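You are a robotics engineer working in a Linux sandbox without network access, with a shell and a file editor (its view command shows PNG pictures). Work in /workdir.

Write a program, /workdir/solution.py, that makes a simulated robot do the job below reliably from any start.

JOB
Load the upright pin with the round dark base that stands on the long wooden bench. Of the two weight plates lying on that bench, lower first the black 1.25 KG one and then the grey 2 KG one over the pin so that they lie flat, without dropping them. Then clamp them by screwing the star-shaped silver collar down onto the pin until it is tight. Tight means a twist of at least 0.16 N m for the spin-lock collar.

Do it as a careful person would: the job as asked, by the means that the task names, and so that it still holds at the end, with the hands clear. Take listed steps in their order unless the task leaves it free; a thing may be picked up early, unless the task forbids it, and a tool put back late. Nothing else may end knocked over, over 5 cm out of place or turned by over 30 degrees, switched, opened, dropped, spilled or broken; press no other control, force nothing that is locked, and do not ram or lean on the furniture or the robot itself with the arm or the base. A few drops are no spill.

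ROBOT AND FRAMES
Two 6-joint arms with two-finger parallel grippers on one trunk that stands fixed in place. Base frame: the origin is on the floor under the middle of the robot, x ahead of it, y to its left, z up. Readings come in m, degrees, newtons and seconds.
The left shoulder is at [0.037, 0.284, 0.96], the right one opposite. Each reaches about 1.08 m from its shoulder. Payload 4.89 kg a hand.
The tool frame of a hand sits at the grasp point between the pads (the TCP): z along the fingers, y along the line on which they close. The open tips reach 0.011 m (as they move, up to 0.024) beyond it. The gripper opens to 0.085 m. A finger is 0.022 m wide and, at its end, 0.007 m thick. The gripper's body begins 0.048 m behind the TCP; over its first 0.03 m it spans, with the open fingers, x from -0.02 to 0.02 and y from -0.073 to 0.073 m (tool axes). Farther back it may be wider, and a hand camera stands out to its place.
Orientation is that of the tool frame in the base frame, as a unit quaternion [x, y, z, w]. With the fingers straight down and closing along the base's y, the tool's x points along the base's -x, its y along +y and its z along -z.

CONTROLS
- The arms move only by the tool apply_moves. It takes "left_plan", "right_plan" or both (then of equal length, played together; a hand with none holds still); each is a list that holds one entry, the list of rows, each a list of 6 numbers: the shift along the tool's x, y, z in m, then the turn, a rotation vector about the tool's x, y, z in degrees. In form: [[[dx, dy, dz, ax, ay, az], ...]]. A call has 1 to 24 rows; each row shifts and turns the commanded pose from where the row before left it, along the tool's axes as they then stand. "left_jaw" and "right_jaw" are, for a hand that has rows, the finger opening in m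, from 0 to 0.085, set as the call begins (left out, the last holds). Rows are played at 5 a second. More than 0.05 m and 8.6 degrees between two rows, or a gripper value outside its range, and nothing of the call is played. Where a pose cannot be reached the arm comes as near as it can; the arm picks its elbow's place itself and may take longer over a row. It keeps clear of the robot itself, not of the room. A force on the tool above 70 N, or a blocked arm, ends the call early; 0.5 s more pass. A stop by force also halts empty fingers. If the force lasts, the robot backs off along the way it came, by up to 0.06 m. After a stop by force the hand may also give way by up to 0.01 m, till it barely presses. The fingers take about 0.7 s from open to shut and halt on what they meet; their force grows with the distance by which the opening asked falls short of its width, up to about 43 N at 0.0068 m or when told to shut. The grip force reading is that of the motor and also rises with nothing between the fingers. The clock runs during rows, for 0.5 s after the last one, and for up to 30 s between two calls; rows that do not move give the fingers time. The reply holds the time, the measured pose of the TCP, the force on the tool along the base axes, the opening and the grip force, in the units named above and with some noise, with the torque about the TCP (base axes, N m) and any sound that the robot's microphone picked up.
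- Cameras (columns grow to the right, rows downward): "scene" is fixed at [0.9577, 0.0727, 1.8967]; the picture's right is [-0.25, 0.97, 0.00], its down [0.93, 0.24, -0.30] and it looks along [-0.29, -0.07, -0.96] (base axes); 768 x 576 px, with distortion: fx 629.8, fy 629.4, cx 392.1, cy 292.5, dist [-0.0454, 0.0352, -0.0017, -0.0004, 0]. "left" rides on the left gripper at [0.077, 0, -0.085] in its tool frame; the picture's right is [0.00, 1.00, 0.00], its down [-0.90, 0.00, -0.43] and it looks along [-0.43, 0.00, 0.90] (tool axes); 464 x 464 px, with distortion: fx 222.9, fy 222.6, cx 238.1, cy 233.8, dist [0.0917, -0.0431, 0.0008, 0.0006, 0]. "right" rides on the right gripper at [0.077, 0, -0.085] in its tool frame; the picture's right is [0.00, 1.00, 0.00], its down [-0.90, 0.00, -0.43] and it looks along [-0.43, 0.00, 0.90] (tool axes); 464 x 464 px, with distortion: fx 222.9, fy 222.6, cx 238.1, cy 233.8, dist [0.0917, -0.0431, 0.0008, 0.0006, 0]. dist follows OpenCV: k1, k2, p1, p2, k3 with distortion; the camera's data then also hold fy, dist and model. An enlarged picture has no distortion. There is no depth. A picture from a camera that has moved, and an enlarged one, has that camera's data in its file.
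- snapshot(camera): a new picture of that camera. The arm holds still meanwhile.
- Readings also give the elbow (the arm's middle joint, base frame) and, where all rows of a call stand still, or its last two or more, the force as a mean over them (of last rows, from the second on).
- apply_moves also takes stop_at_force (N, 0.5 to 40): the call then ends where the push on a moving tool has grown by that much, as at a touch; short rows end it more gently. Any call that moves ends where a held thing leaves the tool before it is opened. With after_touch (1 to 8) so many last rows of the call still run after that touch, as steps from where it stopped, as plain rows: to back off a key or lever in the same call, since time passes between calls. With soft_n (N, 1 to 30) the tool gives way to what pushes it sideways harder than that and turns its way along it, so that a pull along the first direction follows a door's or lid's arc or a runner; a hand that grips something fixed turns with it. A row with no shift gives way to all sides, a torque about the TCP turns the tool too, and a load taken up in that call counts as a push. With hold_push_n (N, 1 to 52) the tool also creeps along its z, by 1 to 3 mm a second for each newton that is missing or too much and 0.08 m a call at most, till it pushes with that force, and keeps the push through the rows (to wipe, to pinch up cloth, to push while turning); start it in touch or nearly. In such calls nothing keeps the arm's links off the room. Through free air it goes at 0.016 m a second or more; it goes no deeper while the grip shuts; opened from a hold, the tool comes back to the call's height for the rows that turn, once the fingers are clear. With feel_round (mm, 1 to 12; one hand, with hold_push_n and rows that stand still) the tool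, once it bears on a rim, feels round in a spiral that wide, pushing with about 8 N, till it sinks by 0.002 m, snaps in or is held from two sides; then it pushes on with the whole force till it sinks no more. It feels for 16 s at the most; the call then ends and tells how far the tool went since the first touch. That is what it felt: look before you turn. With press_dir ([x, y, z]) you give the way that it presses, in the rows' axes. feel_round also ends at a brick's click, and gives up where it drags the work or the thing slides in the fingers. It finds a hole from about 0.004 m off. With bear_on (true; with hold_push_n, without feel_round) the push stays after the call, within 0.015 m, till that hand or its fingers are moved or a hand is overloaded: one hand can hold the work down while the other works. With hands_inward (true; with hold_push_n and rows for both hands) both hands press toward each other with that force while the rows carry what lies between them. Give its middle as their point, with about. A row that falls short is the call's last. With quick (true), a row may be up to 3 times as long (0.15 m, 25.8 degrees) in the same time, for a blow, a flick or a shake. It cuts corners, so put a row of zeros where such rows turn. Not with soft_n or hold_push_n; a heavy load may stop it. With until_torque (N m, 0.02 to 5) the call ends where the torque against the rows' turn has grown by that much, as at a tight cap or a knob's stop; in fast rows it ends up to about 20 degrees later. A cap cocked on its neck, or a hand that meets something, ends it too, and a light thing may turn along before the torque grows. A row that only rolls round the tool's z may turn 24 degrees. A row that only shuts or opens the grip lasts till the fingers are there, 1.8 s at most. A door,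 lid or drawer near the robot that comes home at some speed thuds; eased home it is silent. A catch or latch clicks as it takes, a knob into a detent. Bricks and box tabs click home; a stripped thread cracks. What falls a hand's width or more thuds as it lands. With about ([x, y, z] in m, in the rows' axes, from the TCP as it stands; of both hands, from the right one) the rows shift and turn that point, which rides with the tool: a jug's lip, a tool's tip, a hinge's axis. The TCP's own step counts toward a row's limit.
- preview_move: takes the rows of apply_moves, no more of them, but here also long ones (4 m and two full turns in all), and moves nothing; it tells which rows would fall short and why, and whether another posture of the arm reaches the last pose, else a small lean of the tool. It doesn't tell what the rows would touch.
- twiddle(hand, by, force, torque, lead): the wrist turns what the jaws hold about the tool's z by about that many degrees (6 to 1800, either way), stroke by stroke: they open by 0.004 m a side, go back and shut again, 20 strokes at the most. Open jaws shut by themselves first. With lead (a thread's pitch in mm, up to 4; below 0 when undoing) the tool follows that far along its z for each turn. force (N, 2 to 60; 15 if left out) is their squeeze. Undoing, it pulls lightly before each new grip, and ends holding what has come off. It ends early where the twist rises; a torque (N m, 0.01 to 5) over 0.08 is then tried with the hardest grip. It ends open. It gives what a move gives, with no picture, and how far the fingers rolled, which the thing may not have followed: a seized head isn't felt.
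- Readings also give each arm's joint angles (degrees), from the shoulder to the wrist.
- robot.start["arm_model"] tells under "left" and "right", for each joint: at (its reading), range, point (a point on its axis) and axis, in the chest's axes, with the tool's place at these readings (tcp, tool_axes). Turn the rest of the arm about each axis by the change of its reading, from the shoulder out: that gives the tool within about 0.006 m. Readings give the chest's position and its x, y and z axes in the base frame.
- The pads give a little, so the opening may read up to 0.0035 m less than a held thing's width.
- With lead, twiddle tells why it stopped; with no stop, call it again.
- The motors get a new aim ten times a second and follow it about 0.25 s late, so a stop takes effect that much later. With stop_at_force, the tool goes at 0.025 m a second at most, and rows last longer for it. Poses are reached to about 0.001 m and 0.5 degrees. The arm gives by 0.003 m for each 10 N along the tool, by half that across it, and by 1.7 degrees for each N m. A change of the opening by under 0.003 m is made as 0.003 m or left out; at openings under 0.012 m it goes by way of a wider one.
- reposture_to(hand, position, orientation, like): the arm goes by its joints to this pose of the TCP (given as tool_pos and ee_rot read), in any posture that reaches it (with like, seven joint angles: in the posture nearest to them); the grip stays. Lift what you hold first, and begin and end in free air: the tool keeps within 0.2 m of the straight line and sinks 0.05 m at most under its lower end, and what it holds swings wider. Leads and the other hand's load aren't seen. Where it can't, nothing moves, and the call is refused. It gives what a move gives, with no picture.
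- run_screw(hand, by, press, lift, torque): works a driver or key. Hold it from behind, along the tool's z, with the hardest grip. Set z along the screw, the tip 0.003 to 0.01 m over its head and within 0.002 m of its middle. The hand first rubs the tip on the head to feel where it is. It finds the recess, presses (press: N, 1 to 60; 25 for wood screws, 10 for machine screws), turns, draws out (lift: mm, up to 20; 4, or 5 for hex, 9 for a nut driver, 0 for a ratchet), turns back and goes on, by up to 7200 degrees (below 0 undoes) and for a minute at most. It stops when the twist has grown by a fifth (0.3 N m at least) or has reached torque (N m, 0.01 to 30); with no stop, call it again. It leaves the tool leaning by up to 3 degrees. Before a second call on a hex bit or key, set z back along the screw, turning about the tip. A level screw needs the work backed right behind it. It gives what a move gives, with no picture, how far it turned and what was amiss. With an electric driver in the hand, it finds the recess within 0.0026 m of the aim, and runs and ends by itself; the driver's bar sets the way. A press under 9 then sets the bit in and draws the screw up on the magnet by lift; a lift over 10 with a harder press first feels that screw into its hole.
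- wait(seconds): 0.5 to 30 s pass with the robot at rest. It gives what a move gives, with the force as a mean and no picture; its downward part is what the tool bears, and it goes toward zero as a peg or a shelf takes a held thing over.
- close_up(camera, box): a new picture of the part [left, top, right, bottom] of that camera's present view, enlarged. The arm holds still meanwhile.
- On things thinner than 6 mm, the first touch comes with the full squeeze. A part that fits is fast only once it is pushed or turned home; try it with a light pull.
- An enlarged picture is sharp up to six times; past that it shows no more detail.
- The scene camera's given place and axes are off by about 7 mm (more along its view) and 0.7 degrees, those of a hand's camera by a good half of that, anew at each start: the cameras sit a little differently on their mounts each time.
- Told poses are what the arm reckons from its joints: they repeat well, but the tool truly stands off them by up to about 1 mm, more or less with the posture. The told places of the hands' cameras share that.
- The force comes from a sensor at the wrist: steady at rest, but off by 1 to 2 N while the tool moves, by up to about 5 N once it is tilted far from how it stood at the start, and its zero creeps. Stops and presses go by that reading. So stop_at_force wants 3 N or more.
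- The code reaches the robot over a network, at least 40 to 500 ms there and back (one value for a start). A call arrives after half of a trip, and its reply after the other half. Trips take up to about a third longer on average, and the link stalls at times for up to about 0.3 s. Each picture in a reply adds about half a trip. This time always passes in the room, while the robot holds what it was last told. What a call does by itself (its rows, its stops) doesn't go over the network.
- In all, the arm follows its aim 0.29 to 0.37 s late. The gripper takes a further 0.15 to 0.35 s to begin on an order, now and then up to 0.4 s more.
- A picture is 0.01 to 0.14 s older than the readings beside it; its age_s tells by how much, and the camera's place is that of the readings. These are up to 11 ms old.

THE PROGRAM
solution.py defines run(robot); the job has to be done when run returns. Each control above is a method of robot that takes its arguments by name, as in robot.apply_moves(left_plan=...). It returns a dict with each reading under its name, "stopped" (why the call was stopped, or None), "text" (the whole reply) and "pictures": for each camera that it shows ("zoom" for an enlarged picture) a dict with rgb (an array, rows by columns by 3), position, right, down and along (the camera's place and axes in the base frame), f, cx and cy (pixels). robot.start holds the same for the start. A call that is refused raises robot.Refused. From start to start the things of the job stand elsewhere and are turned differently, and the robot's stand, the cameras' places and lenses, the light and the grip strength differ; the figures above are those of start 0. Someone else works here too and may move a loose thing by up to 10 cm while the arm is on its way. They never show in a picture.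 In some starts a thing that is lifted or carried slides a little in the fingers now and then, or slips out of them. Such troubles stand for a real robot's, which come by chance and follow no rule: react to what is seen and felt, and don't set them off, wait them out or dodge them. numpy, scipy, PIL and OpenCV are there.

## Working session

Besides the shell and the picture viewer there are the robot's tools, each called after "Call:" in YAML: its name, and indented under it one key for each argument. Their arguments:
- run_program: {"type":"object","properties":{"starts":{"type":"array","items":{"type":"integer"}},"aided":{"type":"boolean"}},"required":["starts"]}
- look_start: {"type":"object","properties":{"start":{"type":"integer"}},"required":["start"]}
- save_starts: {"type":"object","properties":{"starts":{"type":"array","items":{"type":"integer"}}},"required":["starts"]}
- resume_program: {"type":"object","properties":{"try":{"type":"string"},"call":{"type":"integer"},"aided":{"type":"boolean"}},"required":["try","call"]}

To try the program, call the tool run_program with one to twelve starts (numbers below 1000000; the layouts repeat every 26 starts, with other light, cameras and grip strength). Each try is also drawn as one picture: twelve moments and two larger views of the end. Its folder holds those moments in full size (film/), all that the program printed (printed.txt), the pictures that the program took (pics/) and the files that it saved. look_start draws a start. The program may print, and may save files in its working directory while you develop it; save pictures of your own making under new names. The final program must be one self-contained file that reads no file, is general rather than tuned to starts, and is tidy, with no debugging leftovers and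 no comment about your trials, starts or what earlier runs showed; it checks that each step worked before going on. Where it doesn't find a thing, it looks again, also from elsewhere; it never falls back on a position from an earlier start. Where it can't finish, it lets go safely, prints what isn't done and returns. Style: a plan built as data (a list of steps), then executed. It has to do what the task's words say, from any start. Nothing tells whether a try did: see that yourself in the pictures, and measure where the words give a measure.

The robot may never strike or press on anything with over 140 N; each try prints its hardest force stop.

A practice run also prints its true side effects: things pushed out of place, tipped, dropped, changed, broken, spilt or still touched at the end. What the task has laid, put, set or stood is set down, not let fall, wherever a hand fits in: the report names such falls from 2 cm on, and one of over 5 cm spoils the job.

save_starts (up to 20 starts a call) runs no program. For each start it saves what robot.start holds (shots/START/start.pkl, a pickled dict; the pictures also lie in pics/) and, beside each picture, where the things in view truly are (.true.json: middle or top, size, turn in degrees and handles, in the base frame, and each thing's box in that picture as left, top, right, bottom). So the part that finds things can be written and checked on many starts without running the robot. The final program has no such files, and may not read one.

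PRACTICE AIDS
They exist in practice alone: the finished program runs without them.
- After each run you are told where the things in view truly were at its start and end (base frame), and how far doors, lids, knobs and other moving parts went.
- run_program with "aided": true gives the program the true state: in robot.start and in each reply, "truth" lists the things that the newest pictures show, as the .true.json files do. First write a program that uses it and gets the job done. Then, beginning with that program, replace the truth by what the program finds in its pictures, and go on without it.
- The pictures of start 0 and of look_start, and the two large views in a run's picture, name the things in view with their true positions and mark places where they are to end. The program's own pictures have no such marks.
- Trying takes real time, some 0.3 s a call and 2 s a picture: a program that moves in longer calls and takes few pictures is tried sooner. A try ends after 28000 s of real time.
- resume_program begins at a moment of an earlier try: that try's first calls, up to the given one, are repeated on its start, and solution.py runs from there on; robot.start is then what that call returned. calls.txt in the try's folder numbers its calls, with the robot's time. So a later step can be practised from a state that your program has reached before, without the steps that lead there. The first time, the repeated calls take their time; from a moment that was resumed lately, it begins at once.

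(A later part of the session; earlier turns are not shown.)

```bash
cd /workdir; cat shots/4/pics/000_scene.true.json; echo; python3 -c "
import pickle,json,numpy as np
from PIL import Image
ims=[]
for s in range(26):
    d=pickle.load(open(f'shots/{s}/start.pkl','rb'))
    t=json.load(open(f'shots/{s}/pics/000_scene.true.json'))
    print(s, d['left_tool_pos'],d['right_tool_pos'], d['pictures']['scene']['position'])
    for th in t['things']: print('   ',th['name'],th.get('centre'),th.get('size'),th.get('yaw'),th.get('foot_top_z'), {k:v for k,v in th.items() if k not in ('name','centre','size','yaw','foot_top_z','box','tilt')})
    ims.append(d['pictures']['scene']['rgb'])
import os
os.makedirs('v',exist_ok=True)
for k in range(0,26,9):
    sub=ims[k:k+9]
    while len(sub)<9: sub.append(np.zeros_like(ims[0]))
    M=np.vstack([np.hstack(sub[i*3:i*3+3]) for i in range(3)])
    Image.fromarray(M).resize((1920,1440),Image.LANCZOS).save(f'v/m{k}.png')
"
```

```text
{"time_s": 0.0, "things": [{"name": "weight plate", "centre": [0.764, 0.219, 0.79], "size": [0.16, 0.16, 0.02], "yaw": 19.0, "tilt": 0, "foot_top_z": [0.78, 0.8], "box": [487, 386, 599, 500]}, {"name": "loading pin", "centre": [0.912, 0.038, 0.819], "size": [0.1, 0.1, 0.078], "yaw": 18.0, "tilt": 0, "foot_top_z": [0.78, 0.858], "box": [350, 442, 419, 513]}, {"name": "weight plate", "centre": [0.804, -0.334, 0.79], "size": [0.156, 0.156, 0.02], "yaw": 157.0, "tilt": 0, "foot_top_z": [0.78, 0.8], "box": [142, 243, 247, 347]}, {"name": "cream keyboard second alt key", "centre": [0.976, 0.27, 0.806], "handles": [[0.976, 0.27, 0.81]], "moves": "slides", "axis": [0.0, 0.0, -1.0], "now": -0.0, "shut_open": [0.0, 0.004]}, {"name": "cream keyboard fn key", "centre": [0.976, 0.247, 0.806], "handles": [[0.976, 0.247, 0.81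]], "moves": "slides", "axis": [0.0, 0.0, -1.0], "now": -0.0, "shut_open": [0.0, 0.004], "box": [489, 582, 506, 589]}, {"name": "cream keyboard menu key", "centre": [0.976, 0.223, 0.806], "handles": [[0.976, 0.223, 0.81]], "moves": "slides", "axis": [0.0, 0.0, -1.0], "now": -0.0, "shut_open": [0.0, 0.004], "box": [473, 574, 490, 589]}, {"name": "cream keyboard second control key", "centre": [0.976, 0.199, 0.806], "handles": [[0.976, 0.199, 0.81]], "moves": "slides", "axis": [0.0, 0.0, -1.0], "now": -0.0, "shut_open": [0.0, 0.004], "box": [457, 566, 476, 583]}, {"name": "cream keyboard space key", "centre": [0.976, 0.342, 0.806], "handles": [[0.976, 0.342, 0.81]], "moves": "slides", "axis": [0.0, 0.0, -1.0], "now": -0.0, "shut_open": [0.0, 0.004]}, {"name": "cream keyboard dot key", "centre": [0.995, 0.268, 0.806], "handles": [[0.995, 0.268, 0.81]], "moves": "slides", "axis": [0.0, 0.0, -1.0], "now": -0.0, "shut_open": [0.0, 0.004]}, {"name": "cream keyboard comma key", "centre": [0.995, 0.287, 0.806], "handles": [[0.995, 0.287, 0.81]], "moves": "slides", "axis": [0.0, 0.0, -1.0], "now": -0.0, "shut_open": [0.0, 0.004]}, {"name": "cream keyboard query key", "centre": [0.995, 0.249, 0.806], "handles": [[0.995, 0.249, 0.81]], "moves": "slides", "axis": [0.0, 0.0, -1.0], "now": -0.0, "shut_open": [0.0, 0.004]}, {"name": "cream keyboard m key", "centre": [0.995, 0.306, 0.806], "handles": [[0.995, 0.306, 0.81]], "moves": "slides", "axis": [0.0, 0.0, -1.0], "now": -0.0, "shut_open": [0.0, 0.004]}, {"name": "cream keyboard second shift key", "centre": [0.995, 0.213, 0.806], "handles": [[0.995, 0.213, 0.81]], "moves": "slides", "axis": [0.0, 0.0, -1.0], "now": -0.0, "shut_open": [0.0, 0.004], "box": [452, 578, 477, 590]}, {"name": "cream keyboard n key", "centre": [0.995, 0.325,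 0.806], "handles": [[0.995, 0.325, 0.81]], "moves": "slides", "axis": [0.0, 0.0, -1.0], "now": -0.0, "shut_open": [0.0, 0.004]}, {"name": "cream keyboard b key", "centre": [0.995, 0.344, 0.806], "handles": [[0.995, 0.344, 0.81]], "moves": "slides", "axis": [0.0, 0.0, -1.0], "now": -0.0, "shut_open": [0.0, 0.004]}, {"name": "cream keyboard alt key", "centre": [0.976, 0.413, 0.806], "handles": [[0.976, 0.413, 0.81]], "moves": "slides", "axis": [0.0, 0.0, -1.0], "now": -0.0, "shut_open": [0.0, 0.004]}]}
0 [0.522, 0.2045, 1.063] [0.5097, -0.2332, 1.1085] [0.9577 0.0727 1.8967]
    weight plate [0.796, 0.407, 0.79] [0.16, 0.16, 0.02] -103.0 [0.78, 0.8] {}
    loading pin [0.803, 0.082, 0.819] [0.1, 0.1, 0.078] -83.0 [0.78, 0.858] {}
    weight plate [0.735, -0.397, 0.79] [0.156, 0.156, 0.02] 164.0 [0.78, 0.8] {}
1 [0.5069, 0.2388, 1.1072] [0.5141, -0.2234, 1.0979] [ 0.9169 -0.1534  1.9931]
    weight plate [0.793, 0.417, 0.79] [0.16, 0.16, 0.02] -86.0 [0.78, 0.8] {}
    loading pin [0.805, 0.011, 0.819] [0.1, 0.1, 0.078] -145.0 [0.78, 0.858] {}
    weight plate [0.832, -0.504, 0.79] [0.156, 0.156, 0.02] -133.0 [0.78, 0.8] {}
2 [0.5454, 0.2327, 1.0479] [0.6013, -0.2402, 1.0948] [9.1670e-01 3.0000e-04 1.8721e+00]
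    weight plate [0.793, 0.334, 0.79] [0.16, 0.16, 0.02] -81.0 [0.78, 0.8] {}
    loading pin [0.754, 0.101, 0.819] [0.1, 0.1, 0.078] 6.0 [0.78, 0.858] {}
    weight plate [0.772, -0.349, 0.79] [0.156, 0.156, 0.02] -148.0 [0.78, 0.8] {}
    spin-lock collar [0.82, -0.07, 0.791] [0.062, 0.06, 0.022] -90.0 [0.78, 0.802] {}
3 [0.5194, 0.2999, 1.0892] [0.6455, -0.2511, 1.0961] [ 0.8288 -0.2992  1.8783]
    weight plate [0.78, 0.44, 0.79] [0.16, 0.16, 0.02] 22.0 [0.78, 0.8] {}
    loading pin [0.738, 0.12, 0.819] [0.1, 0.1, 0.078] 90.0 [0.78, 0.858] {}
    weight plate [0.861, -0.333, 0.79] [0.156, 0.156, 0.02] -7.0 [0.78, 0.8] {}
    spin-lock collar [0.87, -0.07, 0.791] [0.062, 0.06, 0.022] -90.0 [0.78, 0.802] {}
4 [0.6517, 0.2682, 1.0436] [0.5747, -0.2112, 1.0913] [ 0.8039 -0.0031  1.8321]
    weight plate [0.764, 0.219, 0.79] [0.16, 0.16, 0.02] 19.0 [0.78, 0.8] {}
    loading pin [0.912, 0.038, 0.819] [0.1, 0.1, 0.078] 18.0 [0.78, 0.858] {}
    weight plate [0.804, -0.334, 0.79] [0.156, 0.156, 0.02] 157.0 [0.78, 0.8] {}
    cream keyboard second alt key [0.976, 0.27, 0.806] None None None {'handles': [[0.976, 0.27, 0.81]], 'moves': 'slides', 'axis': [0.0, 0.0, -1.0], 'now': -0.0, 'shut_open': [0.0, 0.004]}
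    cream keyboard fn key [0.976, 0.247, 0.806] None None None {'handles': [[0.976, 0.247, 0.81]], 'moves': 'slides', 'axis': [0.0, 0.0, -1.0], 'now': -0.0, 'shut_open': [0.0, 0.004]}
    cream keyboard menu key [0.976, 0.223, 0.806] None None None {'handles': [[0.976, 0.223, 0.81]], 'moves': 'slides', 'axis': [0.0, 0.0, -1.0], 'now': -0.0, 'shut_open': [0.0, 0.004]}
    cream keyboard second control key [0.976, 0.199, 0.806] None None None {'handles': [[0.976, 0.199, 0.81]], 'moves': 'slides', 'axis': [0.0, 0.0, -1.0], 'now': -0.0, 'shut_open': [0.0, 0.004]}
    cream keyboard space key [0.976, 0.342, 0.806] None None None {'handles': [[0.976, 0.342, 0.81]], 'moves': 'slides', 'axis': [0.0, 0.0, -1.0], 'now': -0.0, 'shut_open': [0.0, 0.004]}
    cream keyboard dot key [0.995, 0.268, 0.806] None None None {'handles': [[0.995, 0.268, 0.81]], 'moves': 'slides', 'axis': [0.0, 0.0, -1.0], 'now': -0.0, 'shut_open': [0.0, 0.004]}
    cream keyboard comma key [0.995, 0.287, 0.806] None None None {'handles': [[0.995, 0.287, 0.81]], 'moves': 'slides', 'axis': [0.0, 0.0, -1.0], 'now': -0.0, 'shut_open': [0.0, 0.004]}
    cream keyboard query key [0.995, 0.249, 0.806] None None None {'handles': [[0.995, 0.249, 0.81]], 'moves': 'slides', 'axis': [0.0, 0.0, -1.0], 'now': -0.0, 'shut_open': [0.0, 0.004]}
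    cream keyboard m key [0.995, 0.306, 0.806] None None None {'handles': [[0.995, 0.306, 0.81]], 'moves': 'slides', 'axis': [0.0, 0.0, -1.0], 'now': -0.0, 'shut_open': [0.0, 0.004]}
    cream keyboard second shift key [0.995, 0.213, 0.806] None None None {'handles': [[0.995, 0.213, 0.81]], 'moves': 'slides', 'axis': [0.0, 0.0, -1.0], 'now': -0.0, 'shut_open': [0.0, 0.004]}
    cream keyboard n key [0.995, 0.325, 0.806] None None None {'handles': [[0.995, 0.325, 0.81]], 'moves': 'slides', 'axis': [0.0, 0.0, -1.0], 'now': -0.0, 'shut_open': [0.0, 0.004]}
    cream keyboard b key [0.995, 0.344, 0.806] None None None {'handles': [[0.995, 0.344, 0.81]], 'moves': 'slides', 'axis': [0.0, 0.0, -1.0], 'now': -0.0, 'shut_open': [0.0, 0.004]}
    cream keyboard alt key [0.976, 0.413, 0.806] None None None {'handles': [[0.976, 0.413, 0.81]], 'moves': 'slides', 'axis': [0.0, 0.0, -1.0], 'now': -0.0, 'shut_open': [0.0, 0.004]}
5 [0.6209, 0.2724, 1.0678] [0.6342, -0.3187, 1.1148] [ 0.9271 -0.0298  1.8866]
    weight plate [0.838, 0.328, 0.79] [0.16, 0.16, 0.02] 67.0 [0.78, 0.8] {}
    loading pin [0.821, 0.093, 0.819] [0.1, 0.1, 0.078] 37.0 [0.78, 0.858] {}
    weight plate [0.789, -0.41, 0.79] [0.156, 0.156, 0.02] 97.0 [0.78, 0.8] {}
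    cream keyboard second alt key [0.976, 0.27, 0.806] None None None {'handles': [[0.976, 0.27, 0.81]], 'moves': 'slides', 'axis': [0.0, 0.0, -1.0], 'now': -0.0, 'shut_open': [0.0, 0.004]}
    cream keyboard fn key [0.976, 0.247, 0.806] None None None {'handles': [[0.976, 0.247, 0.81]], 'moves': 'slides', 'axis': [0.0, 0.0, -1.0], 'now': -0.0, 'shut_open': [0.0, 0.004]}
    cream keyboard menu key [0.976, 0.223, 0.806] None None None {'handles': [[0.976, 0.223, 0.81]], 'moves': 'slides', 'axis': [0.0, 0.0, -1.0], 'now': -0.0, 'shut_open': [0.0, 0.004]}
    cream keyboard space key [0.976, 0.342, 0.806] None None None {'handles': [[0.976, 0.342, 0.81]], 'moves': 'slides', 'axis': [0.0, 0.0, -1.0], 'now': -0.0, 'shut_open': [0.0, 0.004]}
    cream keyboard second control key [0.976, 0.199, 0.806] None None None {'handles': [[0.976, 0.199, 0.81]], 'moves': 'slides', 'axis': [0.0, 0.0, -1.0], 'now': -0.0, 'shut_open': [0.0, 0.004]}
6 [0.6466, 0.3226, 1.0763] [0.5291, -0.1854, 1.1132] [0.599  0.4166 1.9565]
    weight plate [0.709, 0.555, 0.79] [0.16, 0.16, 0.02] 164.0 [0.78, 0.8] {}
    loading pin [0.704, 0.111, 0.819] [0.1, 0.1, 0.078] 8.0 [0.78, 0.858] {}
    weight plate [0.722, -0.371, 0.79] [0.156, 0.156, 0.02] -67.0 [0.78, 0.8] {}
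    cream keyboard second alt key [0.926, 0.32, 0.806] None None None {'handles': [[0.926, 0.32, 0.81]], 'moves': 'slides', 'axis': [0.0, 0.0, -1.0], 'now': -0.0, 'shut_open': [0.0, 0.004]}
    cream keyboard fn key [0.926, 0.297, 0.806] None None None {'handles': [[0.926, 0.297, 0.81]], 'moves': 'slides', 'axis': [0.0, 0.0, -1.0], 'now': -0.0, 'shut_open': [0.0, 0.004]}
    cream keyboard menu key [0.926, 0.273, 0.806] None None None {'handles': [[0.926, 0.273, 0.81]], 'moves': 'slides', 'axis': [0.0, 0.0, -1.0], 'now': -0.0, 'shut_open': [0.0, 0.004]}
    cream keyboard space key [0.926, 0.392, 0.806] None None None {'handles': [[0.926, 0.392, 0.81]], 'moves': 'slides', 'axis': [0.0, 0.0, -1.0], 'now': -0.0, 'shut_open': [0.0, 0.004]}
    cream keyboard second control key [0.926, 0.249, 0.806] None None None {'handles': [[0.926, 0.249, 0.81]], 'moves': 'slides', 'axis': [0.0, 0.0, -1.0], 'now': -0.0, 'shut_open': [0.0, 0.004]}
    cream keyboard dot key [0.945, 0.318, 0.806] None None None {'handles': [[0.945, 0.318, 0.81]], 'moves': 'slides', 'axis': [0.0, 0.0, -1.0], 'now': -0.0, 'shut_open': [0.0, 0.004]}
    cream keyboard comma key [0.945, 0.337, 0.806] None None None {'handles': [[0.945, 0.337, 0.81]], 'moves': 'slides', 'axis': [0.0, 0.0, -1.0], 'now': -0.0, 'shut_open': [0.0, 0.004]}
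    cream keyboard query key [0.945, 0.299, 0.806] None None None {'handles': [[0.945, 0.299, 0.81]], 'moves': 'slides', 'axis': [0.0, 0.0, -1.0], 'now': -0.0, 'shut_open': [0.0, 0.004]}
    cream keyboard m key [0.945, 0.356, 0.806] None None None {'handles': [[0.945, 0.356, 0.81]], 'moves': 'slides', 'axis': [0.0, 0.0, -1.0], 'now': -0.0, 'shut_open': [0.0, 0.004]}
    cream keyboard n key [0.945, 0.375, 0.806] None None None {'handles': [[0.945, 0.375, 0.81]], 'moves': 'slides', 'axis': [0.0, 0.0, -1.0], 'now': -0.0, 'shut_open': [0.0, 0.004]}
    cream keyboard second shift key [0.945, 0.263, 0.806] None None None {'handles': [[0.945, 0.263, 0.81]], 'moves': 'slides', 'axis': [0.0, 0.0, -1.0], 'now': -0.0, 'shut_open': [0.0, 0.004]}
    cream keyboard b key [0.945, 0.394, 0.806] None None None {'handles': [[0.945, 0.394, 0.81]], 'moves': 'slides', 'axis': [0.0, 0.0, -1.0], 'now': -0.0, 'shut_open': [0.0, 0.004]}
    cream keyboard v key [0.945, 0.413, 0.806] None None None {'handles': [[0.945, 0.413, 0.81]], 'moves': 'slides', 'axis': [0.0, 0.0, -1.0], 'now': -0.0, 'shut_open': [0.0, 0.004]}
7 [0.5348, 0.1681, 1.0623] [0.5592, -0.2857, 1.109] [0.9302 0.1834 1.8268]
    weight plate [0.845, 0.261, 0.79] [0.16, 0.16, 0.02] 180.0 [0.78, 0.8] {}
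    loading pin [0.749, -0.028, 0.819] [0.1, 0.1, 0.078] -17.0 [0.78, 0.858] {}
    weight plate [0.839, -0.367, 0.79] [0.156, 0.156, 0.02] -28.0 [0.78, 0.8] {}
8 [0.3647, 0.6461, 1.058] [0.5345, -0.1689, 1.0914] [0.8348 0.1198 2.0123]
    weight plate [0.86, 0.348, 0.79] [0.16, 0.16, 0.02] -97.0 [0.78, 0.8] {}
    loading pin [0.856, 0.175, 0.819] [0.1, 0.1, 0.078] -136.0 [0.78, 0.858] {}
    weight plate [0.838, -0.358, 0.79] [0.156, 0.156, 0.02] -12.0 [0.78, 0.8] {}
9 [0.3857, 0.6144, 1.0494] [0.5201, -0.2081, 1.0717] [ 0.6705 -0.0255  2.0325]
    weight plate [0.84, 0.278, 0.79] [0.16, 0.16, 0.02] 58.0 [0.78, 0.8] {}
    loading pin [0.809, 0.052, 0.819] [0.1, 0.1, 0.078] -164.0 [0.78, 0.858] {}
    weight plate [0.842, -0.387, 0.79] [0.156, 0.156, 0.02] -151.0 [0.78, 0.8] {}
10 [0.6246, 0.2923, 1.1001] [0.5424, -0.1413, 1.0489] [0.9213 0.186  1.8821]
    weight plate [0.822, 0.408, 0.79] [0.16, 0.16, 0.02] -76.0 [0.78, 0.8] {}
    loading pin [0.828, 0.161, 0.819] [0.1, 0.1, 0.078] -53.0 [0.78, 0.858] {}
    weight plate [0.766, -0.336, 0.79] [0.156, 0.156, 0.02] 64.0 [0.78, 0.8] {}
    spin-lock collar [0.87, -0.02, 0.791] [0.062, 0.06, 0.022] -90.0 [0.78, 0.802] {}
11 [0.6396, 0.3837, 1.1177] [0.5296, -0.1839, 1.088] [0.9288 0.0971 1.9221]
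    weight plate [0.799, 0.412, 0.79] [0.16, 0.16, 0.02] -129.0 [0.78, 0.8] {}
    loading pin [0.795, 0.086, 0.819] [0.1, 0.1, 0.078] -73.0 [0.78, 0.858] {}
    weight plate [0.767, -0.387, 0.79] [0.156, 0.156, 0.02] 66.0 [0.78, 0.8] {}
12 [0.605, 0.2715, 1.0783] [0.5411, -0.1466, 1.0602] [ 1.1701 -0.2038  2.2481]
    weight plate [0.789, 0.413, 0.79] [0.16, 0.16, 0.02] 106.0 [0.78, 0.8] {}
    loading pin [0.737, 0.095, 0.819] [0.1, 0.1, 0.078] -74.0 [0.78, 0.858] {}
    weight plate [0.817, -0.438, 0.79] [0.156, 0.156, 0.02] 43.0 [0.78, 0.8] {}
    spin-lock collar [0.87, -0.07, 0.791] [0.062, 0.06, 0.022] -90.0 [0.78, 0.802] {}
13 [0.6637, 0.2506, 1.0395] [0.6433, -0.2611, 1.0526] [0.7623 0.1379 1.8575]
    weight plate [0.831, 0.324, 0.79] [0.16, 0.16, 0.02] 26.0 [0.78, 0.8] {}
    loading pin [0.755, 0.031, 0.819] [0.1, 0.1, 0.078] -37.0 [0.78, 0.858] {}
    weight plate [0.83, -0.225, 0.79] [0.156, 0.156, 0.02] -52.0 [0.78, 0.8] {}
    cream keyboard fn key [0.976, 0.247, 0.806] None None None {'handles': [[0.976, 0.247, 0.81]], 'moves': 'slides', 'axis': [0.0, 0.0, -1.0], 'now': -0.0, 'shut_open': [0.0, 0.004]}
    cream keyboard second alt key [0.976, 0.27, 0.806] None None None {'handles': [[0.976, 0.27, 0.81]], 'moves': 'slides', 'axis': [0.0, 0.0, -1.0], 'now': -0.0, 'shut_open': [0.0, 0.004]}
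    cream keyboard menu key [0.976, 0.223, 0.806] None None None {'handles': [[0.976, 0.223, 0.81]], 'moves': 'slides', 'axis': [0.0, 0.0, -1.0], 'now': -0.0, 'shut_open': [0.0, 0.004]}
    cream keyboard second control key [0.976, 0.199, 0.806] None None None {'handles': [[0.976, 0.199, 0.81]], 'moves': 'slides', 'axis': [0.0, 0.0, -1.0], 'now': -0.0, 'shut_open': [0.0, 0.004]}
    spin-lock collar [0.87, -0.07, 0.791] [0.062, 0.06, 0.022] -90.0 [0.78, 0.802] {}
    cream keyboard space key [0.976, 0.342, 0.806] None None None {'handles': [[0.976, 0.342, 0.81]], 'moves': 'slides', 'axis': [0.0, 0.0, -1.0], 'now': -0.0, 'shut_open': [0.0, 0.004]}
    cream keyboard query key [0.995, 0.249, 0.806] None None None {'handles': [[0.995, 0.249, 0.81]], 'moves': 'slides', 'axis': [0.0, 0.0, -1.0], 'now': -0.0, 'shut_open': [0.0, 0.004]}
    cream keyboard dot key [0.995, 0.268, 0.806] None None None {'handles': [[0.995, 0.268, 0.81]], 'moves': 'slides', 'axis': [0.0, 0.0, -1.0], 'now': -0.0, 'shut_open': [0.0, 0.004]}
    cream keyboard comma key [0.995, 0.287, 0.806] None None None {'handles': [[0.995, 0.287, 0.81]], 'moves': 'slides', 'axis': [0.0, 0.0, -1.0], 'now': -0.0, 'shut_open': [0.0, 0.004]}
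    cream keyboard second shift key [0.995, 0.213, 0.806] None None None {'handles': [[0.995, 0.213, 0.81]], 'moves': 'slides', 'axis': [0.0, 0.0, -1.0], 'now': -0.0, 'shut_open': [0.0, 0.004]}
    cream keyboard m key [0.995, 0.306, 0.806] None None None {'handles': [[0.995, 0.306, 0.81]], 'moves': 'slides', 'axis': [0.0, 0.0, -1.0], 'now': -0.0, 'shut_open': [0.0, 0.004]}
    thumb screw [0.97, 0.15, 0.786] [0.01, 0.01, 0.013] 30.0 [0.78, 0.793] {}
    cream keyboard n key [0.995, 0.325, 0.806] None None None {'handles': [[0.995, 0.325, 0.81]], 'moves': 'slides', 'axis': [0.0, 0.0, -1.0], 'now': -0.0, 'shut_open': [0.0, 0.004]}
14 [0.5003, 0.2525, 1.1172] [0.5238, -0.1999, 1.1099] [0.9671 0.0857 1.7761]
    weight plate [0.766, 0.299, 0.79] [0.16, 0.16, 0.02] 91.0 [0.78, 0.8] {}
    loading pin [0.863, 0.129, 0.819] [0.1, 0.1, 0.078] -13.0 [0.78, 0.858] {}
    weight plate [0.802, -0.236, 0.79] [0.156, 0.156, 0.02] 176.0 [0.78, 0.8] {}
15 [0.5796, 0.1842, 1.1351] [0.6184, -0.2342, 1.0384] [0.9012 0.0282 1.9149]
    weight plate [0.745, 0.381, 0.79] [0.16, 0.16, 0.02] -179.0 [0.78, 0.8] {}
    loading pin [0.846, 0.06, 0.819] [0.1, 0.1, 0.078] 31.0 [0.78, 0.858] {}
    weight plate [0.702, -0.463, 0.79] [0.156, 0.156, 0.02] 92.0 [0.78, 0.8] {}
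    spin-lock collar [0.82, -0.07, 0.791] [0.062, 0.06, 0.022] -90.0 [0.78, 0.802] {}
16 [0.5201, 0.2099, 1.1291] [0.5842, -0.2853, 1.1357] [0.9772 0.0257 1.9467]
    weight plate [0.806, 0.4, 0.79] [0.16, 0.16, 0.02] -71.0 [0.78, 0.8] {}
    loading pin [0.738, 0.06, 0.819] [0.1, 0.1, 0.078] 162.0 [0.78, 0.858] {}
    weight plate [0.821, -0.454, 0.79] [0.156, 0.156, 0.02] -94.0 [0.78, 0.8] {}
17 [0.6522, 0.4093, 1.081] [0.5589, -0.2454, 1.1068] [ 0.9744 -0.044   1.905 ]
    weight plate [0.824, 0.403, 0.79] [0.16, 0.16, 0.02] 92.0 [0.78, 0.8] {}
    loading pin [0.782, 0.133, 0.819] [0.1, 0.1, 0.078] -26.0 [0.78, 0.858] {}
    weight plate [0.838, -0.386, 0.79] [0.156, 0.156, 0.02] -172.0 [0.78, 0.8] {}
    cream keyboard alt key [0.976, 0.413, 0.806] None None None {'handles': [[0.976, 0.413, 0.81]], 'moves': 'slides', 'axis': [0.0, 0.0, -1.0], 'now': -0.0, 'shut_open': [0.0, 0.004]}
    cream keyboard sys key [0.976, 0.437, 0.806] None None None {'handles': [[0.976, 0.437, 0.81]], 'moves': 'slides', 'axis': [0.0, 0.0, -1.0], 'now': -0.0, 'shut_open': [0.0, 0.004]}
    cream keyboard control key [0.976, 0.46, 0.806] None None None {'handles': [[0.976, 0.46, 0.81]], 'moves': 'slides', 'axis': [0.0, 0.0, -1.0], 'now': -0.0, 'shut_open': [0.0, 0.004]}
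    cream keyboard space key [0.976, 0.342, 0.806] None None None {'handles': [[0.976, 0.342, 0.81]], 'moves': 'slides', 'axis': [0.0, 0.0, -1.0], 'now': -0.0, 'shut_open': [0.0, 0.004]}
    cream keyboard x key [0.995, 0.401, 0.806] None None None {'handles': [[0.995, 0.401, 0.81]], 'moves': 'slides', 'axis': [0.0, 0.0, -1.0], 'now': -0.0, 'shut_open': [0.0, 0.004]}
    cream keyboard z key [0.995, 0.42, 0.806] None None None {'handles': [[0.995, 0.42, 0.81]], 'moves': 'slides', 'axis': [0.0, 0.0, -1.0], 'now': -0.0, 'shut_open': [0.0, 0.004]}
    cream keyboard c key [0.995, 0.382, 0.806] None None None {'handles': [[0.995, 0.382, 0.81]], 'moves': 'slides', 'axis': [0.0, 0.0, -1.0], 'now': -0.0, 'shut_open': [0.0, 0.004]}
    cream keyboard shift key [0.995, 0.451, 0.806] None None None {'handles': [[0.995, 0.451, 0.81]], 'moves': 'slides', 'axis': [0.0, 0.0, -1.0], 'now': -0.0, 'shut_open': [0.0, 0.004]}
    cream keyboard v key [0.995, 0.363, 0.806] None None None {'handles': [[0.995, 0.363, 0.81]], 'moves': 'slides', 'axis': [0.0, 0.0, -1.0], 'now': -0.0, 'shut_open': [0.0, 0.004]}
    cream keyboard b key [0.995, 0.344, 0.806] None None None {'handles': [[0.995, 0.344, 0.81]], 'moves': 'slides', 'axis': [0.0, 0.0, -1.0], 'now': -0.0, 'shut_open': [0.0, 0.004]}
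    thumb screw [0.965, 0.52, 0.786] [0.01, 0.01, 0.013] 70.0 [0.78, 0.793] {}
    cream keyboard second alt key [0.976, 0.27, 0.806] None None None {'handles': [[0.976, 0.27, 0.81]], 'moves': 'slides', 'axis': [0.0, 0.0, -1.0], 'now': -0.0, 'shut_open': [0.0, 0.004]}
    cream keyboard n key [0.995, 0.325, 0.806] None None None {'handles': [[0.995, 0.325, 0.81]], 'moves': 'slides', 'axis': [0.0, 0.0, -1.0], 'now': -0.0, 'shut_open': [0.0, 0.004]}
18 [0.3875, 0.6191, 1.0447] [0.5323, -0.1754, 1.1103] [0.8825 0.4522 1.927 ]
    weight plate [0.855, 0.34, 0.79] [0.16, 0.16, 0.02] -7.0 [0.78, 0.8] {}
    loading pin [0.863, 0.047, 0.819] [0.1, 0.1, 0.078] 40.0 [0.78, 0.858] {}
    weight plate [0.839, -0.331, 0.79] [0.156, 0.156, 0.02] -121.0 [0.78, 0.8] {}
19 [0.6125, 0.304, 1.0836] [0.6739, -0.2556, 1.0717] [0.9467 0.0237 1.8641]
    weight plate [0.764, 0.318, 0.79] [0.16, 0.16, 0.02] 22.0 [0.78, 0.8] {}
    loading pin [0.757, 0.022, 0.819] [0.1, 0.1, 0.078] -151.0 [0.78, 0.858] {}
    weight plate [0.823, -0.33, 0.79] [0.156, 0.156, 0.02] -162.0 [0.78, 0.8] {}
    spin-lock collar [0.87, -0.12, 0.791] [0.062, 0.06, 0.022] -90.0 [0.78, 0.802] {}
20 [0.5364, 0.164, 1.0751] [0.6041, -0.2317, 1.0954] [0.8565 0.0807 1.8547]
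    weight plate [0.814, 0.32, 0.79] [0.16, 0.16, 0.02] 147.0 [0.78, 0.8] {}
    loading pin [0.737, -0.024, 0.819] [0.1, 0.1, 0.078] 163.0 [0.78, 0.858] {}
    weight plate [0.781, -0.275, 0.79] [0.156, 0.156, 0.02] -55.0 [0.78, 0.8] {}
    spin-lock collar [0.87, -0.07, 0.791] [0.062, 0.06, 0.022] -90.0 [0.78, 0.802] {}
21 [0.4906, 0.2708, 1.1083] [0.6665, -0.2953, 1.048] [ 1.0213 -0.1564  1.8855]
    weight plate [0.865, 0.419, 0.79] [0.16, 0.16, 0.02] 165.0 [0.78, 0.8] {}
    loading pin [0.952, 0.037, 0.819] [0.1, 0.1, 0.078] 167.0 [0.78, 0.858] {}
    weight plate [0.832, -0.353, 0.79] [0.156, 0.156, 0.02] 119.0 [0.78, 0.8] {}
    spin-lock collar [0.92, -0.07, 0.791] [0.062, 0.06, 0.022] -90.0 [0.78, 0.802] {}
22 [0.5204, 0.2086, 1.1008] [0.6009, -0.2244, 1.1302] [0.9151 0.1496 1.7336]
    weight plate [0.804, 0.266, 0.79] [0.16, 0.16, 0.02] -80.0 [0.78, 0.8] {}
    loading pin [0.71, 0.046, 0.819] [0.1, 0.1, 0.078] 107.0 [0.78, 0.858] {}
    weight plate [0.716, -0.165, 0.79] [0.156, 0.156, 0.02] 75.0 [0.78, 0.8] {}
23 [0.6143, 0.2384, 1.0688] [0.5445, -0.1343, 1.0854] [ 0.5022 -0.0802  1.831 ]
    weight plate [0.713, 0.353, 0.79] [0.16, 0.16, 0.02] -76.0 [0.78, 0.8] {}
    loading pin [0.879, 0.086, 0.819] [0.1, 0.1, 0.078] -13.0 [0.78, 0.858] {}
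    weight plate [0.797, -0.269, 0.79] [0.156, 0.156, 0.02] 94.0 [0.78, 0.8] {}
    cream keyboard second control key [0.926, 0.249, 0.806] None None None {'handles': [[0.926, 0.249, 0.81]], 'moves': 'slides', 'axis': [0.0, 0.0, -1.0], 'now': -0.0, 'shut_open': [0.0, 0.004]}
    cream keyboard menu key [0.926, 0.273, 0.806] None None None {'handles': [[0.926, 0.273, 0.81]], 'moves': 'slides', 'axis': [0.0, 0.0, -1.0], 'now': -0.0, 'shut_open': [0.0, 0.004]}
    cream keyboard fn key [0.926, 0.297, 0.806] None None None {'handles': [[0.926, 0.297, 0.81]], 'moves': 'slides', 'axis': [0.0, 0.0, -1.0], 'now': -0.0, 'shut_open': [0.0, 0.004]}
    cream keyboard second alt key [0.926, 0.32, 0.806] None None None {'handles': [[0.926, 0.32, 0.81]], 'moves': 'slides', 'axis': [0.0, 0.0, -1.0], 'now': -0.0, 'shut_open': [0.0, 0.004]}
    spin-lock collar [0.82, -0.02, 0.791] [0.062, 0.06, 0.022] -90.0 [0.78, 0.802] {}
    thumb screw [0.92, 0.2, 0.786] [0.01, 0.01, 0.013] 30.0 [0.78, 0.793] {}
    cream keyboard second shift key [0.945, 0.263, 0.806] None None None {'handles': [[0.945, 0.263, 0.81]], 'moves': 'slides', 'axis': [0.0, 0.0, -1.0], 'now': -0.0, 'shut_open': [0.0, 0.004]}
    cream keyboard query key [0.945, 0.299, 0.806] None None None {'handles': [[0.945, 0.299, 0.81]], 'moves': 'slides', 'axis': [0.0, 0.0, -1.0], 'now': -0.0, 'shut_open': [0.0, 0.004]}
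    cream keyboard dot key [0.945, 0.318, 0.806] None None None {'handles': [[0.945, 0.318, 0.81]], 'moves': 'slides', 'axis': [0.0, 0.0, -1.0], 'now': -0.0, 'shut_open': [0.0, 0.004]}
    cream keyboard comma key [0.945, 0.337, 0.806] None None None {'handles': [[0.945, 0.337, 0.81]], 'moves': 'slides', 'axis': [0.0, 0.0, -1.0], 'now': -0.0, 'shut_open': [0.0, 0.004]}
    orange keycap [0.964, 0.259, 0.806] [0.04, 0.016, 0.016] -90.0 [0.798, 0.814] {}
    cream keyboard space key [0.926, 0.392, 0.806] None None None {'handles': [[0.926, 0.392, 0.81]], 'moves': 'slides', 'axis': [0.0, 0.0, -1.0], 'now': -0.0, 'shut_open': [0.0, 0.004]}
    cream keyboard m key [0.945, 0.356, 0.806] None None None {'handles': [[0.945, 0.356, 0.81]], 'moves': 'slides', 'axis': [0.0, 0.0, -1.0], 'now': -0.0, 'shut_open': [0.0, 0.004]}
24 [0.5264, 0.1928, 1.0615] [0.6147, -0.2246, 1.103] [ 0.8372 -0.163   1.9276]
    weight plate [0.82, 0.312, 0.79] [0.16, 0.16, 0.02] 95.0 [0.78, 0.8] {}
    loading pin [0.808, 0.097, 0.819] [0.1, 0.1, 0.078] 34.0 [0.78, 0.858] {}
    weight plate [0.817, -0.451, 0.79] [0.156, 0.156, 0.02] -34.0 [0.78, 0.8] {}
    spin-lock collar [0.87, -0.07, 0.791] [0.062, 0.06, 0.022] -90.0 [0.78, 0.802] {}
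25 [0.6194, 0.2703, 1.0743] [0.5233, -0.2004, 1.1312] [ 1.291  -0.0068  2.2306]
    weight plate [0.782, 0.398, 0.79] [0.16, 0.16, 0.02] -103.0 [0.78, 0.8] {}
    loading pin [0.808, 0.034, 0.819] [0.1, 0.1, 0.078] -71.0 [0.78, 0.858] {}
    weight plate [0.828, -0.48, 0.79] [0.156, 0.156, 0.02] -155.0 [0.78, 0.8] {}
    cream keyboard space key [0.976, 0.292, 0.806] None None None {'handles': [[0.976, 0.292, 0.81]], 'moves': 'slides', 'axis': [0.0, 0.0, -1.0], 'now': -0.0, 'shut_open': [0.0, 0.004]}
    cream keyboard second alt key [0.976, 0.22, 0.806] None None None {'handles': [[0.976, 0.22, 0.81]], 'moves': 'slides', 'axis': [0.0, 0.0, -1.0], 'now': -0.0, 'shut_open': [0.0, 0.004]}
```

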